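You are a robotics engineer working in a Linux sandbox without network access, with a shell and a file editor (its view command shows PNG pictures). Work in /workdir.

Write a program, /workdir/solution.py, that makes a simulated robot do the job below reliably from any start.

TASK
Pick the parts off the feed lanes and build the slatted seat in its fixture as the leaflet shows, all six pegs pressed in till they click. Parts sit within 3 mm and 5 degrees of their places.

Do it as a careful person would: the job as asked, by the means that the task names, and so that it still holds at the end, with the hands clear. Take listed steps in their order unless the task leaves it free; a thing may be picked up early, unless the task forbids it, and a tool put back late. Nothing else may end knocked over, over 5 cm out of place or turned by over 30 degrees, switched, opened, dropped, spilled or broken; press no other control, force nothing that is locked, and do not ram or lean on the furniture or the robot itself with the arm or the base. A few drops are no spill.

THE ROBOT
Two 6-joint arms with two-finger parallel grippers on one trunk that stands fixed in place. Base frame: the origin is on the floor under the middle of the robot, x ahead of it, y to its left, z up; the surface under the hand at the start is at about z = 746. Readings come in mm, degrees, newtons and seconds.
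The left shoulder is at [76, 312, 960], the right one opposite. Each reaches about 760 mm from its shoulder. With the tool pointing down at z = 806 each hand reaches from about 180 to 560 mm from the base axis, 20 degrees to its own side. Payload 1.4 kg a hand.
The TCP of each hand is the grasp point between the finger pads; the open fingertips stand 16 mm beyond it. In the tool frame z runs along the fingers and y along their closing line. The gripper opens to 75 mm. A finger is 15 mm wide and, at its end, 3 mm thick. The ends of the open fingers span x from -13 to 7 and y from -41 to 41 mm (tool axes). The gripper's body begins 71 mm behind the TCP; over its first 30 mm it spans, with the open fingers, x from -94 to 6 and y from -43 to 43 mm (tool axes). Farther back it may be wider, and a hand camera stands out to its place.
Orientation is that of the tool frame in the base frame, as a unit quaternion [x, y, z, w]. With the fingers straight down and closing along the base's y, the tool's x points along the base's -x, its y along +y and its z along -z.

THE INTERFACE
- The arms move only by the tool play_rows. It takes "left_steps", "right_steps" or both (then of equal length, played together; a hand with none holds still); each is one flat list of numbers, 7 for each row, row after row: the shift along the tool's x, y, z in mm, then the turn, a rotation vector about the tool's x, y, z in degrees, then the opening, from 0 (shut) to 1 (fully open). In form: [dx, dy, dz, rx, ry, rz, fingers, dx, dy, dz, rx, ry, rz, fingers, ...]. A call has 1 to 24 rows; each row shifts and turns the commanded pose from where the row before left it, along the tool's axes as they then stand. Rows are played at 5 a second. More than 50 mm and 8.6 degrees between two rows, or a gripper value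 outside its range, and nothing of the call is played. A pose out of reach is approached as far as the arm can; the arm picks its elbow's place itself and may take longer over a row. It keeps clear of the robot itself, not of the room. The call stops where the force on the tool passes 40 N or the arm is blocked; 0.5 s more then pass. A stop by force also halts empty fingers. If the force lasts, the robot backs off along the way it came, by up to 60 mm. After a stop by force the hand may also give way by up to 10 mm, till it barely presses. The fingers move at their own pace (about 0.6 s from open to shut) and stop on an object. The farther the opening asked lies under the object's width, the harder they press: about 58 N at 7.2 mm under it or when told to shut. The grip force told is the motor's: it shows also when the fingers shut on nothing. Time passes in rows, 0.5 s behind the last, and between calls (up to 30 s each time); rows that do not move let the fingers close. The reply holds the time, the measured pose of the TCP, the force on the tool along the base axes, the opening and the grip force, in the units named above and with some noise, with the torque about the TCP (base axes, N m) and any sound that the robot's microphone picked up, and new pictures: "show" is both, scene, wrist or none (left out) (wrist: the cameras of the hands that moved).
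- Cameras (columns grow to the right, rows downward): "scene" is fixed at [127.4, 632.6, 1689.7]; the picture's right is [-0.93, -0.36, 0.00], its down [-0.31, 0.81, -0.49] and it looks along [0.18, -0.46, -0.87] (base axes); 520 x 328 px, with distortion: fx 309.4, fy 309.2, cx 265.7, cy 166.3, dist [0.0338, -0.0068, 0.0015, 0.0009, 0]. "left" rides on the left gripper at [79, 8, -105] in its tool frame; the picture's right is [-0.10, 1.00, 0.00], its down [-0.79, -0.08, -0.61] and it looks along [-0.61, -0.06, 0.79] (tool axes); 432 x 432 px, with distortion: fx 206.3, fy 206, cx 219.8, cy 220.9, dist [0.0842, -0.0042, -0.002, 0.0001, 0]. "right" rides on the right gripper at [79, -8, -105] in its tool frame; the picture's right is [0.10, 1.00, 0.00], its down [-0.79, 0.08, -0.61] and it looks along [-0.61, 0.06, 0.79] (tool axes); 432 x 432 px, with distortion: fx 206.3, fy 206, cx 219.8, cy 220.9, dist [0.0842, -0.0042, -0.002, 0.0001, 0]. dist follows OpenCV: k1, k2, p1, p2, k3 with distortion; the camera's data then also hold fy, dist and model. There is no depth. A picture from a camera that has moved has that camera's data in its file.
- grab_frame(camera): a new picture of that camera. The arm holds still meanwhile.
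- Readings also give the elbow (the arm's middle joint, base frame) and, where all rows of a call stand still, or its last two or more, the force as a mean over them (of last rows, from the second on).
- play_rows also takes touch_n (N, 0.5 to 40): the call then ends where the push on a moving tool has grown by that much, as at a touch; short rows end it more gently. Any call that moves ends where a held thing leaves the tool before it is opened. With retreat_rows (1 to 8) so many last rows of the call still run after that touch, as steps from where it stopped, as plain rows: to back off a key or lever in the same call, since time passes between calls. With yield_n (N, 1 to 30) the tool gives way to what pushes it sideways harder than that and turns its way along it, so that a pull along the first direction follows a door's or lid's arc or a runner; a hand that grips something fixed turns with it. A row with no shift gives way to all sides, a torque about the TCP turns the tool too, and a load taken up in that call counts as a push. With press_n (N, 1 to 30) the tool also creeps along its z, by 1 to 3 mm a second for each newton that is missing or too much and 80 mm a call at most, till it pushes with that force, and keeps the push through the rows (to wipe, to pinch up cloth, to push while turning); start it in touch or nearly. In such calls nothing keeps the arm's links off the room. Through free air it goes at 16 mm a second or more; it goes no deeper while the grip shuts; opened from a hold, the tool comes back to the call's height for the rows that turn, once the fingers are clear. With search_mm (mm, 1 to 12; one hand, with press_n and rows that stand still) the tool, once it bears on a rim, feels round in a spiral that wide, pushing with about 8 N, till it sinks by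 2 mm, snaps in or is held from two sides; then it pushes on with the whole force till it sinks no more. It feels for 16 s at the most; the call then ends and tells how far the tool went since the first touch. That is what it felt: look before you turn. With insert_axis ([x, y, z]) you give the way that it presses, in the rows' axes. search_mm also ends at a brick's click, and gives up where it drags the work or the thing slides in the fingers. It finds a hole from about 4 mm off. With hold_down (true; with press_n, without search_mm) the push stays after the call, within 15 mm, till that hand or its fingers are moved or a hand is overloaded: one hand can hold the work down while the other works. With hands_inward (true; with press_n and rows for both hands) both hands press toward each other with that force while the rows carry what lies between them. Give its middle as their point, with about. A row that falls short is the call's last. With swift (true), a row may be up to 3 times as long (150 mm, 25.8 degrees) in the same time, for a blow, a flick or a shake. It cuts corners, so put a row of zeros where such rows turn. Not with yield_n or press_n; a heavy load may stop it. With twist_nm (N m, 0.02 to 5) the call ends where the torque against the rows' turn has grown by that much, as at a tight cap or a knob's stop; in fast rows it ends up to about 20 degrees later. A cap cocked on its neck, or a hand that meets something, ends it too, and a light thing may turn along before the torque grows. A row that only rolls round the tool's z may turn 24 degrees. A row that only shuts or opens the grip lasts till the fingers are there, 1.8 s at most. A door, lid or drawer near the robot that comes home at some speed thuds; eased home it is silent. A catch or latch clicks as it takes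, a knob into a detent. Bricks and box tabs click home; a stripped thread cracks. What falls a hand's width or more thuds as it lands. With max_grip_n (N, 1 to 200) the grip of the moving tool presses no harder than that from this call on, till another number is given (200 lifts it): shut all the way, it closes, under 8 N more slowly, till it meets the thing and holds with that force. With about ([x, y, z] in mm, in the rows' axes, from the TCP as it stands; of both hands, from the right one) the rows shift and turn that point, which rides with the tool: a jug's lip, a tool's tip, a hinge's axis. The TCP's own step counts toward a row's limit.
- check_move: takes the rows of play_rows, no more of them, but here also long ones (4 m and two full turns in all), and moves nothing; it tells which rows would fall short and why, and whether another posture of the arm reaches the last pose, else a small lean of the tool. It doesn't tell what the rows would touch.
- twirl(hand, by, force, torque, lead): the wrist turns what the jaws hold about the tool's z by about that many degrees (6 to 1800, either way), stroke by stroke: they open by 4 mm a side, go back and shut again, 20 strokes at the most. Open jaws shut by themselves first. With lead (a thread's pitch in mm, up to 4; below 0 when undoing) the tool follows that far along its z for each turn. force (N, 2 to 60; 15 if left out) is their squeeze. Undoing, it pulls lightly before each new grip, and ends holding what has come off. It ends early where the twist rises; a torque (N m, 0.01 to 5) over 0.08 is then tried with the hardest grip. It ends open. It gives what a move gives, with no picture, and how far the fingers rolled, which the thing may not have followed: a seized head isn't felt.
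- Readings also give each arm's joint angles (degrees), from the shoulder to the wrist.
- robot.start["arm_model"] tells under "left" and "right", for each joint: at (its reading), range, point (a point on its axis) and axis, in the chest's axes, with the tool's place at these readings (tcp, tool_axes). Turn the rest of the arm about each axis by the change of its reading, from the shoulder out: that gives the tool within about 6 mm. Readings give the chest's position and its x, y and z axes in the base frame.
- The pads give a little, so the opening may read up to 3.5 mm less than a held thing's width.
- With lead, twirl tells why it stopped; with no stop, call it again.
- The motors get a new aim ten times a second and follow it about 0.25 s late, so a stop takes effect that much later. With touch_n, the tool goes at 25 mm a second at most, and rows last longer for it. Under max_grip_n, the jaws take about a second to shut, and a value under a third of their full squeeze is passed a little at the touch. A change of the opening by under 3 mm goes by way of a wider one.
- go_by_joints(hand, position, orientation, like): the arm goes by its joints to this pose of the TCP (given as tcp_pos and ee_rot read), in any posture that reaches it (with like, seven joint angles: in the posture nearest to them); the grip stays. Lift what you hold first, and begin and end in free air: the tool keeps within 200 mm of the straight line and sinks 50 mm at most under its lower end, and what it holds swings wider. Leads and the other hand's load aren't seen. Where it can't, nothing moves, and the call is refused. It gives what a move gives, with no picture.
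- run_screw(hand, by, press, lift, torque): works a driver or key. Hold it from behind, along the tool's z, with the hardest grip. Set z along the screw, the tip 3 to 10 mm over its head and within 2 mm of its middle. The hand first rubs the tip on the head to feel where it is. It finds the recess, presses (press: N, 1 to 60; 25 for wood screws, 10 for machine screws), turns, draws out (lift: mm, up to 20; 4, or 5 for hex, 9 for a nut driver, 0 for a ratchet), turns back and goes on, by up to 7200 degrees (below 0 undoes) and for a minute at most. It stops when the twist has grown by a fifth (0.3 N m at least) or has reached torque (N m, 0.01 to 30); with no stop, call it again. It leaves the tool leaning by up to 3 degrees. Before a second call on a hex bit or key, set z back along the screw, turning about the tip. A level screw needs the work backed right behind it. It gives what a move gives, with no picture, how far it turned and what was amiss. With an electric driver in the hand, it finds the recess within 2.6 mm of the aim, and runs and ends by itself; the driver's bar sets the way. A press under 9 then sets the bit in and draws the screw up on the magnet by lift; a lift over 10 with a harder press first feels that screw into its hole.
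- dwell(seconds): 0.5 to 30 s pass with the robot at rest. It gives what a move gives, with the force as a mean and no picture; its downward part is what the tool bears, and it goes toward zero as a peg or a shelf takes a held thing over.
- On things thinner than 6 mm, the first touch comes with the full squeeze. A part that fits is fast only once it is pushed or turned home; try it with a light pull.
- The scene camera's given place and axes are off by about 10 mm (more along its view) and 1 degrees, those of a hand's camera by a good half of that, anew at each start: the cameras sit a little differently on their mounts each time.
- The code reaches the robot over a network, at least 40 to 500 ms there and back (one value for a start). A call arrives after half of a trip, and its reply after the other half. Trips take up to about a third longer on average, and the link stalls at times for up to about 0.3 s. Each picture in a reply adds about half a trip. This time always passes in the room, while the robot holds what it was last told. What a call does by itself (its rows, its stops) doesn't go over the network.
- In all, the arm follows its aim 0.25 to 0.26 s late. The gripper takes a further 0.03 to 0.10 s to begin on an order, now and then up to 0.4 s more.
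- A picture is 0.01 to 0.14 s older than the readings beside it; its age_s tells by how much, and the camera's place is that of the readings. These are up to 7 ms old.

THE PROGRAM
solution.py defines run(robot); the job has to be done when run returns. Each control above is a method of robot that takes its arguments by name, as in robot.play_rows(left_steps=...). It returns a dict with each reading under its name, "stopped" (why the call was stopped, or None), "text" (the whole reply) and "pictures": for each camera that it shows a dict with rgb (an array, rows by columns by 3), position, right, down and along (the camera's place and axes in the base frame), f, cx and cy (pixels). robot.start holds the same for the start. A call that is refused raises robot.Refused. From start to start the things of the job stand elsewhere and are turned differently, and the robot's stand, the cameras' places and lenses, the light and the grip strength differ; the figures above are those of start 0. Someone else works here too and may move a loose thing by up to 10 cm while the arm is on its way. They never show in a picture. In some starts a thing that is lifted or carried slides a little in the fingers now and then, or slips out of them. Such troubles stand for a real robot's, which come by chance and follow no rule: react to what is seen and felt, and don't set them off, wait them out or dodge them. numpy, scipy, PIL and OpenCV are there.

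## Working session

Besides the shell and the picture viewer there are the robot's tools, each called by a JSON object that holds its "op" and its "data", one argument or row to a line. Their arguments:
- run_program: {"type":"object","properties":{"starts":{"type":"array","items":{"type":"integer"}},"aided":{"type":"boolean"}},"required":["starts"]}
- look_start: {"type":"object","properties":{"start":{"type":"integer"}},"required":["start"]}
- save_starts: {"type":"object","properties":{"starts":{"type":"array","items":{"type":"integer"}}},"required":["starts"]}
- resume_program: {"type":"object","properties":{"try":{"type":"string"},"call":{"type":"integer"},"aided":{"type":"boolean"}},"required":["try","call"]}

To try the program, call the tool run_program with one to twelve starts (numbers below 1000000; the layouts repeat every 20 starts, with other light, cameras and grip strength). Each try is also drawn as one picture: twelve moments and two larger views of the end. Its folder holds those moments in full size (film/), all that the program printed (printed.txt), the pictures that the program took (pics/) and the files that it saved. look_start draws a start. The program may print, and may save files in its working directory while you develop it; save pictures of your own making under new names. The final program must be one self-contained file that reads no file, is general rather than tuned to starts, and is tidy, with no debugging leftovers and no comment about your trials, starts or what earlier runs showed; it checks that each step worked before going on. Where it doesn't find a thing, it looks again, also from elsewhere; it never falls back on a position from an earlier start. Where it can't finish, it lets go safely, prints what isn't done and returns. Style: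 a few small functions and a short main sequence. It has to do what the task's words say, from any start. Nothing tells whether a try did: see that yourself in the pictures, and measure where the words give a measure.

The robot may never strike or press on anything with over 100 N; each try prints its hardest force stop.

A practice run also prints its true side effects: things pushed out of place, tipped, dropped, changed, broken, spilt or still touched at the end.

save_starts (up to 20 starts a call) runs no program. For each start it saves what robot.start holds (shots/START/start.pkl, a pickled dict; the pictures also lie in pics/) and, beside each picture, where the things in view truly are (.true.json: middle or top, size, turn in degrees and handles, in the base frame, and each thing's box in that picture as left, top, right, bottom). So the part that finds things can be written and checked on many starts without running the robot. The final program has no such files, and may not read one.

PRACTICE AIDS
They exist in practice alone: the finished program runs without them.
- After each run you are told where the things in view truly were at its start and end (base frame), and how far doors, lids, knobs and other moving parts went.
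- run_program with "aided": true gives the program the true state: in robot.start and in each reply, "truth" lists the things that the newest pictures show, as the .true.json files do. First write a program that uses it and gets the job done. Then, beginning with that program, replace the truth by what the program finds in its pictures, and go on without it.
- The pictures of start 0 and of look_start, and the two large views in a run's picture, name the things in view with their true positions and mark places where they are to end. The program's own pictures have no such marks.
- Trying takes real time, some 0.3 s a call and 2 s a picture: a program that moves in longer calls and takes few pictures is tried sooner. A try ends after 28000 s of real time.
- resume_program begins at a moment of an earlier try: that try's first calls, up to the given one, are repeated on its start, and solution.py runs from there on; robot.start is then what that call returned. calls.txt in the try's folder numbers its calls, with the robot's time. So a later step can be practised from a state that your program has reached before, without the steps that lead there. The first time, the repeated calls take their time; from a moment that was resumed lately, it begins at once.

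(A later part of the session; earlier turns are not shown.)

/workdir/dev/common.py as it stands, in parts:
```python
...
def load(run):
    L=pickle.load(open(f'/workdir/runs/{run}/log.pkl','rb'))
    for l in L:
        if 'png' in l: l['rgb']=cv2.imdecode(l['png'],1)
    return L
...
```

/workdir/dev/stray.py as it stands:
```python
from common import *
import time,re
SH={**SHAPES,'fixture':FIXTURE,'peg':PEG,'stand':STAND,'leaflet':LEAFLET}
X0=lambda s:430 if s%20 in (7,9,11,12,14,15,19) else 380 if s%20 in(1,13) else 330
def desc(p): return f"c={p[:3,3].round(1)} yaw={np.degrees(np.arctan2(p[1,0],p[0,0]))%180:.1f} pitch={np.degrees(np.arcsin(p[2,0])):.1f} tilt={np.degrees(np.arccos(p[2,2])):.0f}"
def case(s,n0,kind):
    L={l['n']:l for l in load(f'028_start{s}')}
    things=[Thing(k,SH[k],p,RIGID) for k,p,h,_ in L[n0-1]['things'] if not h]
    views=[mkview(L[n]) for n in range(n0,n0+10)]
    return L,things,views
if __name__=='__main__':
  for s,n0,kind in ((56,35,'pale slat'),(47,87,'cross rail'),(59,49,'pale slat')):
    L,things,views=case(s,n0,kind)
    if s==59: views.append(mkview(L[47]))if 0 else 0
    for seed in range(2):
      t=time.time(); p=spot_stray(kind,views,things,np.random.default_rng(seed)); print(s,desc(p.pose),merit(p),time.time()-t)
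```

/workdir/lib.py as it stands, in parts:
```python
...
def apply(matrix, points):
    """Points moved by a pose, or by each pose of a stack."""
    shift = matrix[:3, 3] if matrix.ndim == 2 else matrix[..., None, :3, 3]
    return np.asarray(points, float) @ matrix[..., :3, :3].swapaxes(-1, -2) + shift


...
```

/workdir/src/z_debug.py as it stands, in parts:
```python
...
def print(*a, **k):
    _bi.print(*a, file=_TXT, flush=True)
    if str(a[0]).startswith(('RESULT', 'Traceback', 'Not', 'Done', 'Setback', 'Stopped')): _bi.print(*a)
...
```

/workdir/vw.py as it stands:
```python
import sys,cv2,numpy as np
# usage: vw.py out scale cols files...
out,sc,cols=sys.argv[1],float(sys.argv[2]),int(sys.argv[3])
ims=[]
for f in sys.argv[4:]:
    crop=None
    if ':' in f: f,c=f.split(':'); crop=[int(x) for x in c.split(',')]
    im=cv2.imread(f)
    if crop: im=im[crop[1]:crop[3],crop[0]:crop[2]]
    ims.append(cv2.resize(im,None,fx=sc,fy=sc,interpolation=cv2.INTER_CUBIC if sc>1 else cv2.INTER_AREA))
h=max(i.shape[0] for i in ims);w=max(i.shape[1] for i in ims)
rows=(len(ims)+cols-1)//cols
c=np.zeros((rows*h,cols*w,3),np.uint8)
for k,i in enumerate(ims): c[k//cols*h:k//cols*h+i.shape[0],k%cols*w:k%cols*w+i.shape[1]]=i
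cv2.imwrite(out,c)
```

```bash
cd /workdir; f=runs/034_start415/trace.txt; n=$(grep -n "checkpoint.*peg rt=1961" $f | cut -d: -f1); sed -n "$n,+22p" $f | cut -c1-230; echo ...; n=$(grep -n "checkpoint.*peg rt=5186" $f | cut -d: -f1); sed -n "$n,+16p" $f | cut -c1-230; grep "^peg 0\|^stock\|^plan\|move peg\|Setback" $f | tail -40 | cut -c1-170
```

```text
== checkpoint 416 peg rt=1961
plan [2.08 2.38 4.87 8.28 3.4 ] right [ 243.06 -182.2    31.56   -0.47    2.2    -0.  ] [116. -90.] 20 [40.  0.  0.  9.  0.]
    settled 1 [ 1.19  0.44  1.68  0.   -0.09 -0.03]
  look98 right t=695.8 rt=1991 cpu=117 c=420 innov [ 0.3  2.4 -0.4 -0.5  0.  -0. ] st0.90/72 le0.96/104 pe0.52/89 pe0.93/96 pe0.81/82
peg at [ 251.51 -180.48   30.28   -0.01    0.03   -0.  ] 0.4281801672415435
    settled 1 [-1.84  0.   -0.77  0.38 -0.13  0.12]
  look99 right t=697.7 rt=1994 cpu=117 c=422 innov [-0.2 -0.3  0.1 -0.   0.  -0. ] st0.82/26 le0.96/104 pe0.81/82
peg at [ 251.51 -180.48   30.28   -0.01    0.03   -0.  ] 0.0
    settled 1 [-0.11 -0.26 -0.37 -0.23 -0.21  0.26]
    settled 5 [ 0.12  0.1   0.13 -0.13 -0.05 -0.04]
  [call 430 t=706.9] stopped in row 3 (right hand): the held thing left the tool; the commanded pose is now the measured one
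opening 0.0
Setback: the fingers missed a peg.
== checkpoint 430 setback rt=2003
  look100 right t=717.4 rt=2016 cpu=118 c=435 innov [ 0.3  0.3 -0.5 -0.5 -0.   0.2] fi0.83/237 st0.94/140 pa0.90/112 pa0.91/38 pa0.53/79 br0.88/58 br0.70/119 si0.87/51 si0.83/140 cr0.67/48 cr0.76/195 le0.96/104 pe0.81/82
  look101 right t=720.3 rt=2020 cpu=118 c=437 innov [ 0.7 -0.1 -0.8 -0.1 -0.2 -0. ] fi0.66/230 st0.92/123 pa0.92/133 pa0.94/75 pa0.72/72 br0.92/98 br0.72/125 si0.92/111 si0.81/135 cr0.55/102 cr0.81/185 le0.96/104 pe0.81/82
  look102 right t=723.6 rt=2024 cpu=119 c=439 innov [-0.8  0.3  0.6  0.1 -0.2 -0. ] fi0.98/226 st0.89/127 pa0.80/150 pa0.91/88 pa0.75/71 br0.87/145 br0.84/135 si0.82/136 si0.72/51 cr0.83/92 cr0.83/114 le0.96/104 pe0.81/82
  moved [ 2.11 -2.91  3.04  0.14  0.3   0.1 ]
  look103 right t=727.5 rt=2030 cpu=119 c=442 innov [ 1.2 -1.  -1.5 -0.3  0.3  0. ] fi0.87/25 st0.97/130 si1.00/12 cr0.98/47 le0.96/104 pe0.84/106 pe0.81/82
  look104 right t=731.0 rt=2034 cpu=120 c=444 innov [ 0.2 -0.9 -1.5 -0.   0.   0.2] fi0.60/37 st0.95/112 pa0.88/14 cr0.90/12 le0.96/104 pe0.84/106 pe0.81/82
  look105 right t=736.7 rt=2040 cpu=120 c=446 innov [-0.4  0.1 -0.5  0.4 -0.1 -0.2] fi0.80/7 st1.00/25 le0.96/104 pe0.84/106 pe0.00/46 pe0.81/82
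  look106 left t=744.9 rt=2048 cpu=120 c=449 innov [-0.7 -0.1 -0.2 -0.1 -0.3 -0.4] fi0.91/147 st0.87/61 pa0.93/24 pa0.67/26 br0.87/37 si0.87/44 cr0.65/73 le0.96/104 pe0.84/106 pe0.00/46 pe0.81/82
  look107 left t=747.5 rt=2052 cpu=121 c=451 innov [ 0.3  0.5  0.2 -0.   0.1 -0.1] fi0.88/155 st0.92/91 pa0.93/65 pa0.78/29 pa0.83/63 br0.80/31 br0.89/94 si0.90/119 cr0.78/47 cr0.94/108 le0.96/104 pe0.84/106 pe0.00/46 pe0.81/82
...
== checkpoint 674 peg rt=5186
plan [  9.45 200.  ] right [ 199.8  -179.39   30.41   -1.01    0.45   -0.  ] [116. -90.] 20 [30. 15.  3.  9.  0.]
    settled 3 [-0.11  0.1  -0.4  -0.1  -0.08  0.05]
  look159 right t=1193.6 rt=5207 cpu=212 c=681 innov [-0.6 -0.2  0.5 -0.1 -0.1  0.2] fi0.78/34 st0.93/108 pa1.00/11 si0.50/6 cr0.80/18 pe0.90/60 le0.96/104 pe0.78/103
peg at [ 199.8  -179.39   30.      0.      0.      0.  ] 0.0
    settled 6 [ 1.79  0.33  1.05 -0.13  0.38 -0.  ]
  look160 right t=1200.2 rt=5215 cpu=213 c=688 innov [-0.4  0.1  0.4 -0.1 -0.   0.1] fi0.63/39 st0.98/95 pa1.00/11 cr0.73/18 pe0.90/60 le0.96/104 pe0.78/103
peg at [ 199.8  -179.39   30.      0.      0.      0.  ] 0.0
    settled 2 [ 0.44 -0.3  -0.56  0.01 -0.04  0.1 ]
    settled 4 [-1.08 -0.43 -0.94 -0.14 -0.09 -0.09]
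opening 0.0
Setback: the fingers missed a peg.
== checkpoint 696 setback rt=5224
  look161 right t=1219.9 rt=5236 cpu=213 c=701 innov [ 0.4  0.2 -0.5 -0.5 -0.   0.2] fi0.83/236 st0.97/143 pa0.87/119 pa0.90/27 pa0.48/79 br0.89/63 br0.65/119 si0.86/55 si0.80/142 cr0.63/49 cr0.81/195 pe0.90/60 le0.96/104 pe0.78/1
  look162 right t=1222.8 rt=5239 cpu=214 c=703 innov [ 0.7 -0.  -0.9 -0.1 -0.2 -0. ] fi0.68/230 st0.96/125 pa0.89/133 pa0.99/75 pa0.66/71 br0.92/99 br0.71/125 si0.86/113 si0.83/135 cr0.39/68 cr0.78/182 pe0.90/60 le0.96/104 pe0.78/
  look163 right t=1226.1 rt=5244 cpu=215 c=705 innov [-0.6 -0.1  0.9 -0.  -0.2 -0.1] fi0.99/225 st0.95/124 pa0.80/149 pa0.91/89 pa0.54/73 br0.87/144 br0.93/135 si0.81/136 si0.85/47 cr0.53/92 cr0.87/114 pe0.90/60 le0.96/104 pe0.78/
  look164 right t=1230.0 rt=5248 cpu=215 c=707 innov [ 0.9 -0.9 -0.8 -0.2  0.4  0.1] fi0.92/27 st0.99/132 si1.00/12 cr1.00/47 pe0.90/60 le0.96/104 pe0.78/103
plan [1.94 2.38 1.45 4.87 6.88 3.4 ] right [ 230.3  -292.74   29.91   -1.1     0.5     0.  ] [  0. -90.] 10 [30.  0.  0.  9.  0.]
plan [2.08 2.38 4.87 8.28 3.4 ] right [ 243.06 -182.2    31.56   -0.47    2.2    -0.  ] [116. -90.] 20 [40.  0.  0.  9.  0.]
Setback: the fingers missed a peg.
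stock [0, 0, 0, 0, -1]
peg 0.57 [ 312.87 -263.63   -0.93    7.66   83.83   -8.89]
stock [0, 0, 0, 0, 0]
plan [  2.93   5.41   9.35   3.9  200.03] left [193.16 131.82  28.73   0.28  -0.04   0.01] [ 0. 90.] 330 [30.  0.  0.  9.  0.]
plan [  4.91   9.21   3.39 200.  ] left [253.26  71.57  29.11   0.02  -1.05   0.  ] [-116.  -90.] 0 [40.  0.  0.  9.  0.]
plan [  4.92   9.21 200.  ] left [193.01 -44.06  29.15  -0.13  -0.35   0.  ] [116.  90.] 0 [40.  0. -3. 12.  0.]
plan [  9.45 200.  ] right [ 199.8  -179.39   30.41   -1.01    0.45   -0.  ] [116. -90.] 20 [30. 15.  3.  9.  0.]
Setback: the fingers missed a peg.
stock [0, 0, 0, 0, -1]
peg 0.52 [ 164.33 -153.87   -1.71  -80.64   66.04   77.53]
stock [0, 0, 0, 0, 0]
plan [200.03 190.21] left [ 164.33 -153.87   -1.71  -80.64   66.04   77.53] [116. -90.] 190 [-45. -30.   3.  12.   0.]
move peg 144.186217832651 0 0 [110.  15.   0.  13.   0.]
Setback: a peg lies where the hands cannot take it.
stock [0, 0, 0, 0, -1]
stock [0, 0, 0, 0, -1]
peg 0.49 [ 147.58 -159.65   23.75  -57.2    -9.5   167.81]
stock [0, 0, 0, 0, 0]
plan [200.11  10.23] right [ 147.58 -159.65   23.75  -57.2    -9.5   167.81] [116. -90.] 140 [10. 30. -3.  9.  0.]
Setback: a peg is no longer where it was seen.
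stock [0, 0, 0, 0, -1]
peg 0.5 [ 164.21 -153.64   -1.37  -82.61   65.97   75.34]
stock [0, 0, 0, 0, 0]
plan [200.65 195.07] left [ 164.21 -153.64   -1.37  -82.61   65.97   75.34] [-116.   90.] 200 [0. 0. 0. 9. 0.]
move peg 138.65959758227314 0 0 [110.  15.   0.  13.   0.]
Setback: a peg lies where the hands cannot take it.
stock [0, 0, 0, 0, -1]
stock [0, 0, 0, 0, -1]
stock [0, 0, 0, 0, -1]
plan [200.32] left [ 312.87 -263.63   -0.93    7.66   83.83   -8.89] [-116.   90.] 30 [0. 0. 0. 9. 0.]
move peg 200.3233440955824 0 30 [0. 0. 0. 9. 0.]
Setback: a peg lies where the hands cannot take it.
stock [0, 0, 0, 0, -2]
peg 0.51 [ 89.34 -69.67  47.17  65.31  57.3  -83.17]
stock [0, 0, 0, 0, -1]
peg 0.49 [ 311.62 -262.58   -0.06    3.97   83.14   -3.68]
stock [0, 0, 0, 0, 0]
```

```bash
cd /workdir; d=runs/034_start415; python3 vw.py /tmp/a.png 0.8 2 $d/look098.jpg $d/look099.jpg $d/look159.jpg $d/look160.jpg; cat > dev/tp.py <<'E'
from stray import *
run=sys.argv[1]; s=int(run.split('start')[1]); o=np.array([X0(s),50,750]); L={l['n']:l for l in pickle.load(open(f'/workdir/runs/{run}/log.pkl','rb'))}
for n in map(int,sys.argv[2:]):
    l=L[n]; print(n,'cam',l['pose'][:3,3].round(0),'true',[((t['centre']-o).round(0).tolist(),t.get('tilt')) for t in l['truth'] or [] if t['name']=='brown peg'])
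    print('    est',[(apply(l['pose']@p if h else p,[0,0,-17.5]).round(1).tolist(),'*'*h) for k,p,h,_ in l['things'] if k=='peg'])
E
cd dev; python3 tp.py 034_start415 98 99 159 160
```

```text
98 cam [ 112. -235.  123.] true [([203.0, -176.0, 12.0], 0), ([193.0, -44.0, 12.0], 0), ([241.0, -184.0, 12.0], 0), ([193.0, 131.0, 12.0], 0), ([0.0, -90.0, 30.0], 1), ([253.0, 72.0, 12.0], 0)]
    est [([-0.1, -90.3, 29.8], ''), ([251.5, -180.5, 12.8], ''), ([191.7, 131.4, 12.9], ''), ([193.1, -44.2, 11.6], ''), ([201.6, -177.9, 11.1], ''), ([253.6, 71.6, 11.6], '')]
99 cam [ 121. -233.   85.] true [([203.0, -176.0, 12.0], 0), ([193.0, -44.0, 12.0], 0), ([241.0, -184.0, 12.0], 0), ([193.0, 131.0, 12.0], 0), ([0.0, -90.0, 30.0], 1), ([253.0, 72.0, 12.0], 0)]
    est [([-0.1, -90.3, 29.8], ''), ([251.5, -180.5, 12.8], ''), ([191.7, 131.4, 12.9], ''), ([193.1, -44.2, 11.6], ''), ([201.6, -177.9, 11.1], ''), ([253.6, 71.6, 11.6], '')]
159 cam [  72. -198.  140.] true [([167.0, -170.0, 1.0], 97), ([116.0, 90.0, 30.0], 1), ([296.0, -260.0, -2.0], 83), ([0.0, 90.0, 30.0], 0), ([0.0, -90.0, 30.0], 0), ([-116.0, -90.0, 30.0], 1)]
    est [([0.1, -90.2, 29.5], ''), ([0.1, 90.0, 28.5], ''), ([-115.2, -90.1, 29.6], ''), ([116.6, 89.6, 28.6], ''), ([199.8, -179.4, 12.5], ''), ([295.8, -260.4, -2.7], '')]
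160 cam [  72. -198.  110.] true [([167.0, -170.0, 1.0], 97), ([116.0, 90.0, 30.0], 1), ([296.0, -260.0, -2.0], 83), ([0.0, 90.0, 30.0], 0), ([0.0, -90.0, 30.0], 0), ([-116.0, -90.0, 30.0], 1)]
    est [([0.1, -90.2, 29.5], ''), ([0.1, 90.0, 28.5], ''), ([-115.2, -90.1, 29.6], ''), ([116.6, 89.6, 28.6], ''), ([199.8, -179.4, 12.5], ''), ([295.8, -260.4, -2.7], '')]
```

View /tmp/a.png

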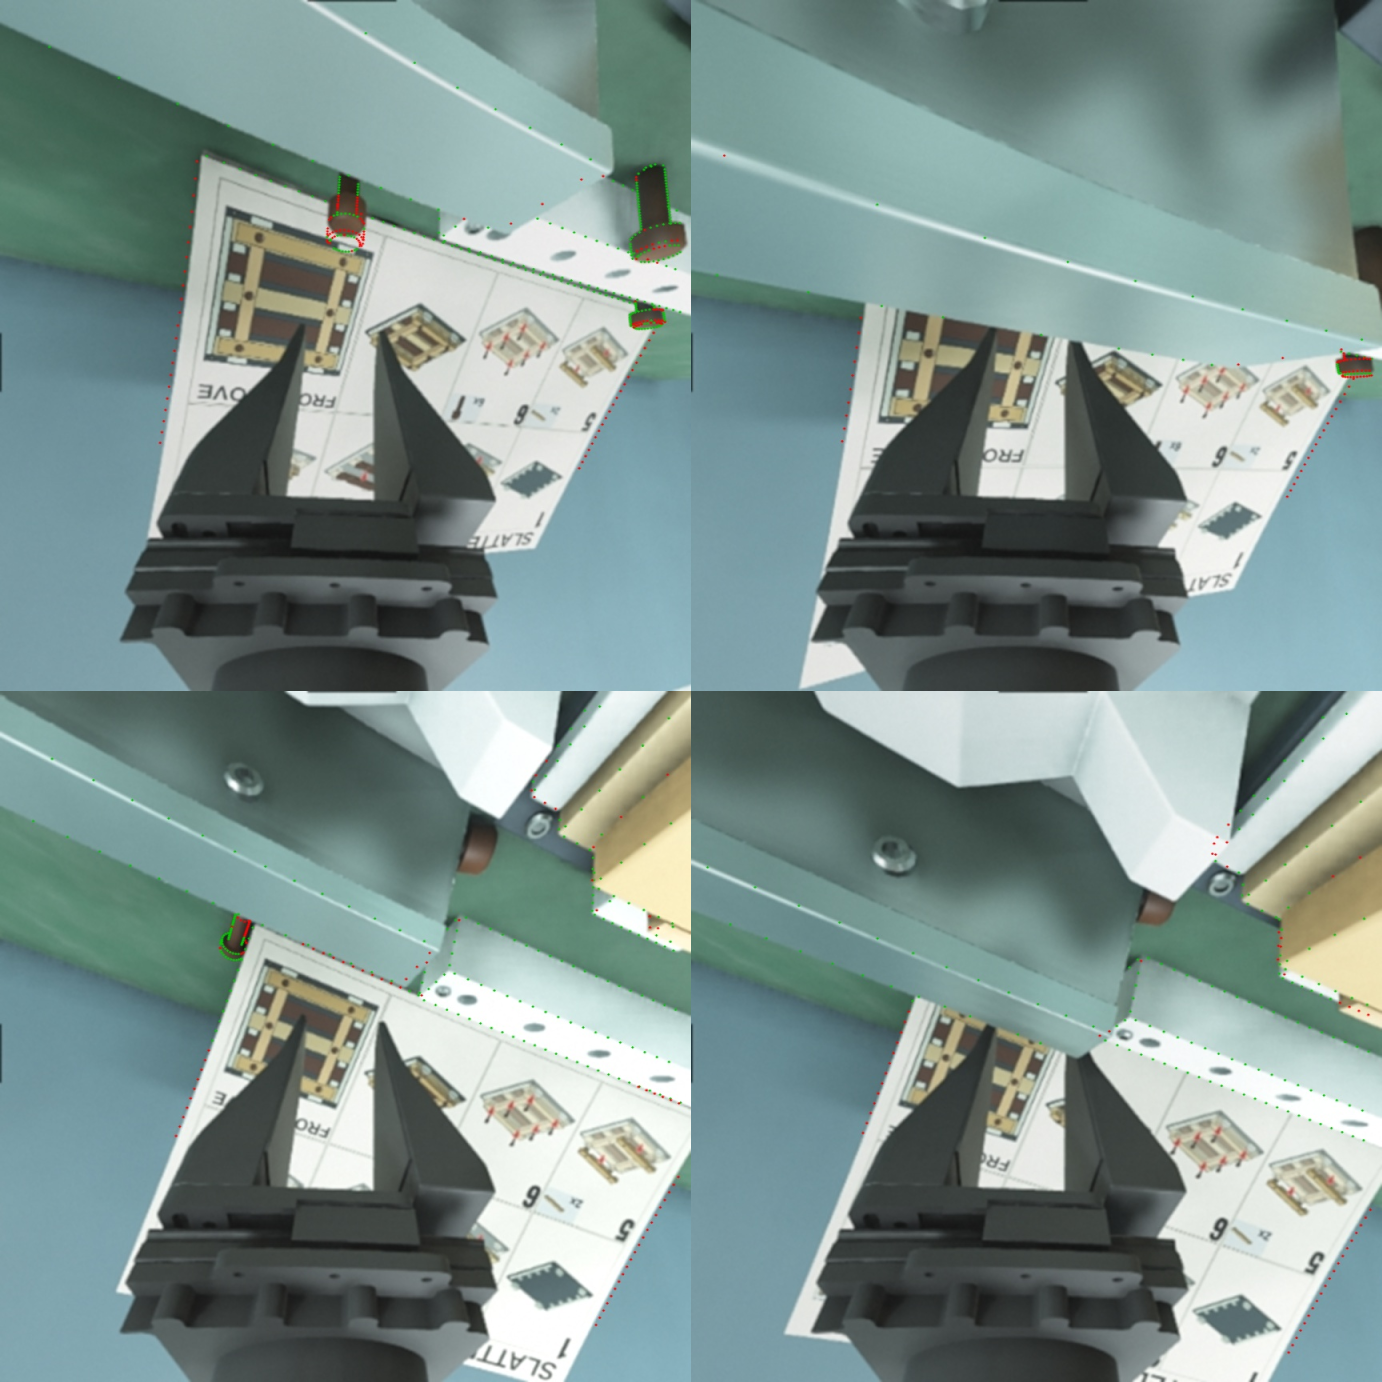

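```bash
cd /workdir; cat src/b_see.py; cat dev/common.py
```

```text
# ---------------------------------------------------------------- seeing

class Thing:
    """A shape with a pose and its covariance. The pose of a held thing is kept in the camera's frame."""

    def __init__(self, kind, shape, at, cov, held=False, support=0.0, samples=0):
        self.kind, self.shape, self.pose, self.cov, self.held = kind, shape, at, cov, held
        self.support, self.samples, self.matched, self.clicked = support, samples, 0, False


class View:
    """A picture, with the pose of its camera in the world and that pose's covariance.

    Colours are balanced on the grey gripper, which fills the middle of the picture's lower edge.
    """

    def __init__(self, picture, camera, cov):
        self.rgb, self.pose, self.cov = picture["rgb"].astype(np.float32), camera, cov
        self.lens = np.array([[picture["f"], 0, picture["cx"]], [0, picture["fy"], picture["cy"]], [0, 0, 1]])
        self.dist = np.array(picture["dist"], float)
        self.smooth = cv2.GaussianBlur(self.rgb, (0, 0), 0.6)
        self.clear = np.zeros(self.rgb.shape[:2], np.float32)
        self.clear[4:-4, 4:-4] = 1
        red, green, blue = np.moveaxis(self.smooth / unit(self.rgb[-30:, 150:-150].mean((0, 1))) / 3 ** 0.5, 2, 0)
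        self.redness = cv2.GaussianBlur((red - green) / (red + green + 20), (0, 0), 1.5).astype(np.float32)
        self.warm = cv2.blur((red - blue) / (red + blue + 20), (3, 3)) > 0.06

    def project(self, points):
        """Pixels of points given in the camera's frame."""
        depth = np.maximum(points[..., 2], 1)
        x, y = points[..., 0] / depth, points[..., 1] / depth
        r2, (k1, k2, p1, p2) = np.minimum(x * x + y * y, 4), self.dist[:4]
        scale = 1 + k1 * r2 + k2 * r2 * r2
        x, y = x * scale + 2 * p1 * x * y + p2 * (r2 + 2 * x * x), y * scale + p1 * (r2 + 2 * y * y) + 2 * p2 * x * y
        return np.stack([x, y], -1) * np.diag(self.lens)[:2] + self.lens[:2, 2]

    def pixels(self, points):
        return self.project(apply(inv(self.pose), points))

    def rays(self, pixels):
        flat = cv2.undistortPoints(np.vstack([[0.0, 0.0], pixels])[:, None], self.lens, self.dist)[1:, 0]
        return np.c_[flat, np.ones(len(flat))] @ self.pose[:3, :3].T

    def on_level(self, pixels, height):
        rays, eye = self.rays(pixels), self.pose[:3, 3]
        return eye + rays * (height - eye[2]) / rays[:, 2:]

    def mask_hand(self, mount, opening):
        outline = lambda points: np.round(self.project(apply(inv(mount), points))).astype(np.int32)
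        for side in (-1, 1):
            edge = np.vstack([FINGER_ROOT[:1], FINGER_OUTSIDE, FINGER_TIP[::-1], FINGER_BACK, FINGER_ROOT[2:]])
            cv2.fillPoly(self.clear, [outline(finger_line(edge, opening, side))], 0)
        root = outline([[7, y, -52] for y in (-70, 0, 70)])
        cv2.fillPoly(self.clear, [np.vstack([root, [[root[2, 0], 999], [root[0, 0], 999]]]).astype(np.int32)], 0)
        self.clear = cv2.erode(self.clear, np.ones((5, 5)))

    def seen_from(self, thing):
        return thing.pose if thing.held else inv(self.pose) @ thing.pose


def sample(image, pixels):
    pixels = pixels.astype(np.float32)
    flat = pixels.reshape(pixels.shape[0], -1, 2)
    out = cv2.remap(image, flat[..., 0], flat[..., 1], cv2.INTER_LINEAR)
    return out.reshape(pixels.shape[:-1] + image.shape[2:])


def project_edges(view, shape, places, pick=slice(None)):
    """For each place of the shape before the camera: its edge samples, their pixels, outward normals and weights."""
    turn, shift = places[:, :3, :3], places[:, None, :3, 3]
    along, one, two, corner = shape.along[pick], shape.one[pick], shape.two[pick], (shape.one + shape.two)[pick]
    sight = unit(-shift @ turn - shape.points[pick])
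    least, most = np.sort([dot(sight, one), dot(sight, two)], axis=0)
    contour = (least < 0) & (most > 0.08) | ~corner.any(1)
    crease = (least > 0.15) & (corner[:, 2] > 0 if shape.bright else True)
    aside = unit(np.cross(along, sight))
    aside *= np.where(dot(aside, corner) < 0, -1, 1)[..., None]
    points = shape.points[pick] + shape.fillet[pick, None] * (np.where(crease[..., None], unit(corner), aside) - corner)
    at = lambda p: apply(places, p)
    pixels = view.project(at(points))
    step, outward = (view.project(at(points + way)) - pixels for way in (0.5 * along, corner * [0.3, 0.3, 0]))
    normal = unit(step)[..., ::-1] * [1, -1]
    normal *= np.where(dot(outward, normal) < 0, -1, 1)[..., None]
    in_sight = (norm(step, axis=-1) > 0.1) & (at(points)[..., 2] > 15) & (sample(view.clear, pixels) > 0.9)
    return points, pixels, normal, (contour + 0.6 * crease) * in_sight


def rate(view, shape, places, blur, most=160):
    """How well the picture's edges agree with the shape at each of these places before the camera."""
    image = cv2.GaussianBlur(np.sqrt(view.rgb + 10), (0, 0), blur)
    gx, gy = (cv2.Sobel(image, -1, *order) * blur for order in ((1, 0), (0, 1)))
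    pick = np.random.default_rng(0).permutation(len(shape.points))[:most * 3]
    scores = []
    for chunk in np.array_split(places, len(places) // 400 + 1):
        _, pixels, normal, weight = project_edges(view, shape, chunk, pick)
        x, y, nx, ny = sample(gx, pixels), sample(gy, pixels), normal[..., :1], normal[..., 1:]
        across, along = x * nx + y * ny, norm(x * ny - y * nx, axis=-1)
        across = np.maximum(-across.sum(-1), 0) / 3 ** 0.5 if shape.bright else norm(across, axis=-1)
        scores.append(((np.sqrt(across) - np.sqrt(along)) * weight).sum(1) / (weight.sum(1) + 0.08 * len(pick)))
    return np.concatenate(scores)


def find_edges(view, shape, pixels, normal, reach):
    """The offset along each normal to the likeliest edge in the picture, and that edge's strength."""
    steps = np.arange(-int(2.5 * reach + 1.5) - 0.5, int(2.5 * reach + 1.5) + 0.6, 0.5)
    line = pixels[:, None] + normal[:, None] * steps[:, None]
    profile = sum(sample(view.smooth, line + k * normal[:, None, ::-1] * [1, -1]) for k in (-1, 0, 1)) / 3
    slope, steps = profile[:, 2:] - profile[:, :-2], steps[2:-2]
    slope = np.maximum(-slope.mean(2), 0) if shape.bright else norm(slope, axis=2) / 3 ** 0.5
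    before, here, after = slope[:, :-2], slope[:, 1:-1], slope[:, 2:]
    peak = (here >= before) & (here > after) & (here > (12 if shape.bright else 3.5))
    best = (np.arange(len(here)), (peak * np.sqrt(here) * np.exp(-0.5 * (steps / reach) ** 2)).argmax(1))
    fine = 0.25 * (before - after)[best] / np.minimum((before - 2 * here + after)[best], -1e-6)
    return steps[best[1]] + fine, (here * peak)[best]


def match(view, thing, things, reach):
    """Pair the thing's visible edge samples with edges in the picture."""
    place = view.seen_from(thing)
    points, pixels, normal, weight = (a[0] for a in project_edges(view, thing.shape, place[None]))
    index, lifted = np.flatnonzero(weight), points + thing.shape.fillet[:, None] * (thing.shape.one + thing.shape.two)
    for other in things:
        if len(index) and len(other.shape.boxes):
            back = inv(view.seen_from(other))
            index = index[~hidden(other.shape.boxes, back[:3, 3], apply(back @ place, lifted[index]))]
    thing.samples, thing.support, thing.matched = len(index), 0.0, 0
    if len(index) < 6:
        return None
    offset, strength = find_edges(view, thing.shape, pixels[index], normal[index], reach)
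    met = (strength > 0) & (abs(offset) < 0.9)
    thing.support, thing.matched = np.average(met, weights=weight[index] ** 3), met.sum()
    found = pixels[index] + normal[index] * offset[:, None]
    return points[index], found, normal[index], weight[index] * np.minimum(strength / 20, 1)


def linearise(view, place, points, found, normal):
    """The pixel errors of matched samples, and their derivatives by a twist of the thing."""
    error = lambda p: dot(view.project(apply(place, p)) - found, normal)
    now = error(points)
    by_shift = np.array([error(points + 0.01 * axis) - now for axis in np.eye(3)]).T / 0.01
    return now, np.c_[by_shift, np.radians(np.cross(points, by_shift))]


def fit(view, things, reaches=(3, 2, 1.5, 1, 1), scenery=()):
    """Move the camera and the things, each within its covariance, until their edges lie on the picture's."""
    items = [view, *things]
    first, prior = [inv(item.pose) for item in items], [inv(item.cov) for item in items]
    for reach in reaches:
        matches = [match(view, thing, [*things, *scenery], reach) for thing in things]
        for _ in range(2):
            info, pull = np.zeros((len(items) * 6,) * 2), np.zeros(len(items) * 6)
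            for k, item in enumerate(items):
                own = np.arange(6) + 6 * k
                info[np.ix_(own, own)] += prior[k]
                pull[own] += prior[k] @ twist(first[k] @ item.pose)
                if k and matches[k - 1]:
                    place = view.seen_from(item)
                    error, slope = linearise(view, place, *matches[k - 1][:3])
                    slope = np.c_[-slope @ adjoint(inv(place)) * (not item.held), slope]
                    weight, both = matches[k - 1][3] / (1 + (2 * error / reach) ** 2), np.r_[0:6, own]
                    info[np.ix_(both, both)] += slope.T @ (slope * weight[:, None])
                    pull[both] += slope.T @ (weight * error)
            for item, step in zip(items, -np.linalg.solve(info, pull).reshape(-1, 6)):
                item.pose = item.pose @ pose(*step)
    cov = inv(info)
    for k, item in enumerate(items):
        item.cov = cov[6 * k:6 * k + 6, 6 * k:6 * k + 6]
import sys,pickle,numpy as np,cv2
sys.path.insert(0,'/workdir')
import lib
from lib import *
np.set_printoptions(suppress=True,precision=2,linewidth=200)
def load(run):
    L=pickle.load(open(f'/workdir/runs/{run}/log.pkl','rb'))
    for l in L:
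        if 'png' in l: l['rgb']=cv2.imdecode(l['png'],1)
    return L
def mkview(l,cov=None):
    K=l['lens']; v=View(dict(rgb=l['rgb'],f=K[0,0],fy=K[1,1],cx=K[0,2],cy=K[1,2],dist=l['dist']),l['pose'].copy(),spread(1.5,1.5,1.5,.3,.3,.3) if cov is None else cov)
    v.mask_hand(l['mount'],l['opening']); return v
def draw(view, things, sc=2):
    im = cv2.resize(view.rgb[..., ::-1].astype('u1'), None, fx=sc, fy=sc, interpolation=cv2.INTER_CUBIC)
    for th in things:
        m = match(view, th, things, 1)
        if m:
            for p, z, w in zip(view.project(apply(view.seen_from(th), m[0])), m[1], m[3]):
                cv2.circle(im, tuple((((p + .5) * sc - .5) * 16).astype(int)), 14, (0, 200, 0) if w > 0 and norm(p - z) < .9 else (0, 0, 255), -1, cv2.LINE_AA, 4)
    return im
import json
def camera_of(p): return pose(*p["position"], *Rotation.from_matrix(np.array([p["right"], p["down"], p["along"]]).T).as_rotvec(degrees=True))
def nominal_mount(side):
    R=np.array([[-.104*side,.9945,0],[-.79,-.083*side,-.607],[-.604,-.063*side,.794]]).T
    return pose(79,8*side,-105,*Rotation.from_matrix(R).as_rotvec(degrees=True))
def picview(png,opening=75):
    p=json.load(open(png[:-4]+'.json')); p['rgb']=cv2.imread(png)[...,::-1]
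    v=View(p,camera_of(p),spread(10,10,10,3,3,3)); v.mask_hand(nominal_mount(1 if 'left' in png else -1),opening); return v
```

```bash
cd /workdir; f=runs/034_start416/trace.txt; n=$(grep -n "checkpoint.*peg rt=2918" $f | cut -d: -f1); sed -n "$n,+9p" $f | cut -c1-200; echo ...; n=$(grep -n "checkpoint.*peg rt=4707" $f | cut -d: -f1); sed -n "$n,\$p" $f | grep -v settled | cut -c1-260 | head -70
```

```text
== checkpoint 596 peg rt=2918
plan [1.17 0.3  1.59 4.45] left [157.67  -6.36  29.64   0.63   0.19  -0.  ] [-116.   90.] 350 [10.  0.  0.  9.  0.]
    settled 5 [-0.95  0.55 -0.94  0.08  0.28 -0.32]
  look111 left t=991.6 rt=2965 cpu=168 c=605 innov [ 0.7 -0.6  0.5 -0.  -0.   0. ] fi0.78/41 st0.95/107 pa0.59/65 br0.90/20 si0.45/20 si0.92/34 cr0.94/164 pe0.93/71 le0.95/84 pe0.31/105 pe0.87/69 pe0.
peg at [160.77  -4.49  30.04   0.03   0.01  -0.  ] 0.26109409190371985
Setback: a peg is no longer where it was seen.
== checkpoint 605 setback rt=2965
  look112 right t=999.7 rt=2973 cpu=168 c=609 innov [-0.6  0.2 -0.6 -0.3  0.1  0.3] fi0.83/231 st0.93/127 pa0.93/36 pa0.72/79 pa0.91/102 br0.86/50 br0.90/120 si0.84/44 si0.88/130 cr0.89/195 cr0.77/55 
  look113 right t=1002.7 rt=2977 cpu=169 c=611 innov [-0.1  0.3 -0.7 -0.  -0.1  0.1] fi0.90/171 st0.97/111 pa0.97/72 pa0.60/65 pa0.97/124 br0.83/89 br0.88/124 si0.83/102 si0.89/131 cr0.89/170 cr0.76/9
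  look114 right t=1006.1 rt=2981 cpu=170 c=613 innov [ 0.4 -0.   0.2 -0.1 -0.2 -0. ] fi0.91/212 st0.99/104 pa1.00/93 pa0.78/72 pa0.86/149 br0.76/117 br0.92/139 si0.87/133 si0.91/45 cr0.87/111 cr0.96/1
...
== checkpoint 751 peg rt=4707
plan [  3.68 120.09] right [195.1  -59.17  32.04  -0.17  -6.21  -0.14] [-116.   90.] 0 [30.  0.  0. 12.  0.]
  look146 right t=1267.1 rt=4733 cpu=239 c=756 innov [-0.7  1.   1.9 -0.3 -0.1  0.2] fi1.00/12 st1.00/93 si1.00/11 cr1.00/27 le0.95/84 pe0.87/105 pe0.70/75
peg at [194.8  -58.99  32.07  -0.31  -7.05  -0.15] 0.733791170287316
  look147 right t=1268.9 rt=4736 cpu=239 c=758 innov [-0.5  0.6 -0.  -0.   0.1  0.2] st0.97/90 si0.88/12 cr0.95/49 le0.95/84 pe0.90/106 pe0.71/41
peg at [194.04 -59.2   32.5   -0.27  -7.47  -0.15] 0.7607640032697681
opening 16.7
  refind peg [ 0.28  0.09  0.84  0.9  -0.92  0.38] 0.73 0.73 
  look148 right t=1279.8 rt=4750 cpu=240 c=768 innov [-0.  -0.2  0.4 -0.1  0.   0. ] fi1.00/11 st0.98/101 si0.42/10 cr1.00/22 le0.95/84 pe0.71/83 pe*0.94/70
in hand [-1.04 -0.14 -1.55 -0.84 -0.97  0.42] 0.7282563462338743 False
  refind peg [ 0.08  0.01  0.16 -0.19  2.82 -0.11] 0.53 0.53 
  look149 right t=1292.0 rt=4771 cpu=240 c=775 innov [ 0.  -1.2  1.2  0.4  0.1  0.4] fi1.00/38 pa0.70/42 br0.73/28 si1.00/46 cr1.00/105 le0.95/84 pe0.71/83 pe*0.69/70
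  moved [ 0.25 -1.5   1.31  0.08  0.21 -0.19]
  refind peg [-0.03 -0.07  0.   -0.03 -0.09 -0.04] 0.56 0.58 
  look150 right t=1293.9 rt=4777 cpu=241 c=778 innov [-0.   0.1  1.   0.1  0.   0.1] fi1.00/38 pa0.72/49 br0.72/32 si0.99/44 cr0.99/101 le0.95/84 pe0.71/83 pe*0.72/71
hover 1.0206105444640559 [-0.85  0.17 39.28  0.24 -0.22 -0.05] [  -1.04    0.     10.16    0.29 -151.07    1.1 ]
== checkpoint 781 over hole rt=4835
  [call 782 t=1315.7] the right tool went since the first touch: [-1.6, 1.8, 0.1]
pushed [ 5.03 -1.69 34.77 -0.93 -0.37 -1.32] [-0.6 -6.1  9.6]
  refind peg [-0.11 -0.06 -0.06 -0.07  0.22 -0.06] 0.55 0.56 
  look151 right t=1315.7 rt=5271 cpu=242 c=783 innov [ 0.3 -0.7 -1.9  0.2 -0.2  0.1] fi0.92/40 pa0.43/47 br0.69/39 si0.97/48 cr0.95/94 le0.95/84 pe0.71/83 pe*0.71/71
felt [ 2.5  -3.92 34.8  -1.26 -0.06 -1.56] [-0.6 -6.1  9.6] [-0.2   4.64 34.8 ]
! peg not in [ 2.5  -3.92 34.8  -1.26 -0.06 -1.56]
  moved [-0.65 -2.79 -0.03  0.24  0.25 -0.16]
  refind peg [-0.39 -0.05 -0.17  0.05 -1.54  0.02] 0.55 0.57 
  look152 right t=1323.7 rt=5434 cpu=242 c=792 innov [0.2 0.2 2.  0.1 0.1 0.1] fi0.94/35 pa0.63/46 br0.47/32 si0.96/44 cr1.00/100 le0.95/84 pe0.71/83 pe*0.71/71
hover 1.0206105444640559 [-2.6  -0.79 40.79 -0.32 -0.12 -0.17] [  -0.78   -0.08    9.99    0.38 -151.01    0.88]
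== checkpoint 797 over hole rt=5494
  [call 798 t=1347.7] the right tool went since the first touch: [-1.7, 1.8, 0.2]
pushed [ 2.62 -2.16 34.96 -1.22 -0.04 -1.33] [-0.7 -7.   9. ]
  refind peg [ 1.71  0.05 -3.49  0.13 -2.34  0.12] 0.58 0.52 
  look153 right t=1347.7 rt=5906 cpu=243 c=799 innov [ 0.3 -0.7 -1.9  0.2 -0.2  0.1] fi0.91/42 pa0.50/48 br0.66/41 si0.97/49 cr0.94/93 le0.95/84 pe0.71/83 pe*0.74/71
felt [ 0.68 -4.43 34.85 -1.7   0.45 -1.62] [-0.7 -7.   9. ] [ 1.63  4.17 34.85]
! peg not in [ 0.68 -4.43 34.85 -1.7   0.45 -1.62]
  refind peg [-0.02 -0.03  0.1  -0.03  0.21 -0.03] 0.58 0.56 
  look154 right t=1354.5 rt=6066 cpu=244 c=806 innov [ 0.  -0.   2.   0.1  0.2 -0. ] fi0.91/35 pa0.70/46 br0.39/31 si0.94/44 cr0.98/99 le0.95/84 pe0.71/83 pe*0.74/71
hover 1.0206105444640559 [ 2.05 -0.52 41.39  0.09 -0.16 -0.19] [  -0.64   -0.13    9.71    0.44 -150.79    0.63]
== checkpoint 810 over hole rt=6128
  [call 811 t=1377.1] the right tool went since the first touch: [-1.7, 1.7, 0.0]
pushed [ 7.77 -2.78 35.38 -0.78  0.14 -1.71] [-0.7 -6.9 10.5]
  refind peg [-0.06 -0.04  0.04  0.07  0.25  0.01] 0.59 0.6 
  look155 right t=1377.1 rt=6495 cpu=245 c=812 innov [ 0.2 -0.6 -1.7  0.2 -0.2  0.1] fi0.91/38 pa0.69/44 br0.75/35 si0.97/47 cr0.94/96 le0.95/84 pe0.71/83 pe*0.76/71
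felt [ 5.73 -5.01 35.06 -0.92  0.56 -1.87] [-0.7 -6.9 10.5] [-2.45  7.21 35.06]
! peg not in [ 5.73 -5.01 35.06 -0.92  0.56 -1.87]
  refind peg [-0.03 -0.02  0.07 -0.16  0.26 -0.07] 0.56 0.55 
  look156 right t=1385.0 rt=6651 cpu=246 c=820 innov [0.2 0.1 1.8 0.  0.1 0. ] fi0.91/35 pa0.74/48 br0.57/31 si0.90/45 cr1.00/102 le0.95/84 pe0.71/83 pe*0.72/71
hover 1.0206105444640559 [-4.51 -1.31 40.52 -0.17  0.11 -0.09] [  -0.54   -0.18    9.47    0.49 -150.62    0.48]
== checkpoint 825 over hole rt=6752
! refused
pushed [-4.12 -3.41 36.56  0.76 -1.91 -0.79] [ 0.4  0.4 -0.3]
  refind peg [-0.09 -0.02  0.01  0.01  0.57 -0.01] 0.63 0.63 
  look157 right t=1405.4 rt=7283 cpu=246 c=827 innov [ 0.4 -0.4 -0.5  0.2 -0.1  0.1] fi1.00/40 pa0.48/49 br0.85/42 si0.94/50 cr0.95/93 le0.95/84 pe0.71/83 pe*0.81/71
felt [-4.63 -5.   35.76  0.67 -1.47 -0.87] [ 0.4  0.4 -0.3] [ 6.51  2.01 35.76]
! peg not in [-4.63 -5.   35.76  0.67 -1.47 -0.87]
Setback: a peg does not go into its hole.
== checkpoint 828 setback rt=7327
put down 0.11957263939132859 [178. -55.  30.   0.   0.  20.]
  refind peg [ 0.28 -0.06 -0.   -0.07  2.02 -0.07] 0.73 0.73 
  look158 right t=1418.2 rt=7368 cpu=248 c=834 innov [ 0.3  1.2  0.2 -0.2  0.3  0. ] fi0.63/25 st1.00/110 pa1.00/21 si0.73/15 cr0.81/90 le0.95/84 pe0.76/69 pe*0.93/72
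  look159 right t=1438.2 rt=7392 cpu=248 c=849 innov [-0.7 -0.2 -0.4 -0.3  0.1  0.2] fi0.80/229 st0.95/127 pa1.00/35 pa0.62/80 pa0.91/96 br0.83/48 br0.91/120 si0.81/39 si0.88/127 cr0.85/191 cr0.70/50 le0.95/84 pe0.76/69
  look160 right t=1441.2 rt=7396 cpu=249 c=851 innov [-0.1  0.3 -0.5 -0.  -0.1  0.1] fi0.83/176 st0.97/113 pa1.00/72 pa0.58/65 pa0.94/124 br0.83/89 br0.90/124 si0.87/100 si0.87/133 cr0.84/172 cr0.73/93 le0.95/84 pe0.76/69
  look161 right t=1444.7 rt=7401 cpu=249 c=853 innov [-0.5 -0.1  0.6 -0.1 -0.1 -0. ] fi0.87/213 st0.98/109 pa0.98/93 pa0.69/72 pa0.81/149 br0.88/116 br0.94/141 si0.87/136 si0.81/56 cr0.88/109 cr0.79/130 pe1.00/53 le0.95/84 pe0.76/69
  look162 right t=1449.7 rt=7406 cpu=250 c=855 innov [ 1.1  0.7 -1.1 -0.1  0.3  0.1] fi0.97/37 st0.96/139 si1.00/12 cr0.96/68 pe1.00/53 le0.95/84 pe0.76/69
  look163 right t=1453.0 rt=7410 cpu=250 c=857 innov [ 0.4  1.3 -0.7 -0.2  0.1  0.1] fi0.42/23 st0.96/104 pa1.00/9 pe1.00/53 le0.95/84 pe0.76/69
  look164 right t=1459.0 rt=7416 cpu=250 c=859 innov [-0.   0.2 -0.6  0.2 -0.1 -0. ] fi1.00/20 st0.84/44 pe1.00/53 le0.95/84 pe0.76/69
  look165 left t=1466.5 rt=7424 cpu=251 c=862 innov [-0.1  0.  -0.2 -0.  -0.1 -0.3] fi0.90/135 st0.81/55 pa0.75/27 pa1.00/20 br0.92/37 si0.95/39 cr0.76/70 pe1.00/53 le0.95/84 pe0.76/69
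  look166 left t=1469.4 rt=7427 cpu=251 c=864 innov [ 0.1  0.7  0.3 -0.1  0.  -0.2] fi0.78/171 st0.87/84 pa0.86/28 pa0.53/61 pa0.92/59 br0.86/35 br0.84/79 si0.94/115 cr0.84/115 cr0.89/33 pe1.00/53 le0.95/84 pe0.76/69
  look167 left t=1472.5 rt=7431 cpu=252 c=866 innov [-1.1 -0.1  0.6  0.  -0.   0. ] fi0.87/159 st1.00/102 pa1.00/77 pa0.58/52 pa0.74/149 br0.97/94 br0.87/130 si0.85/110 si0.83/117 cr0.76/113 cr0.86/98 pe1.00/53 le0.95/84 pe0.76/69
  look168 left t=1475.9 rt=7434 cpu=252 c=868 innov [-0.7  0.  -0.6 -0.1 -0.2  0. ] fi0.94/33 st0.93/138 si1.00/12 cr0.98/47 pe1.00/53 pe0.91/69 le0.95/84 pe0.76/69
  look169 left t=1478.9 rt=7437 cpu=252 c=870 innov [-0.3  0.6 -0.5 -0.1 -0.1 -0. ] fi0.56/29 st0.95/107 pa0.87/11 pe1.00/53 pe0.91/69 le0.95/84 pe0.76/69
```

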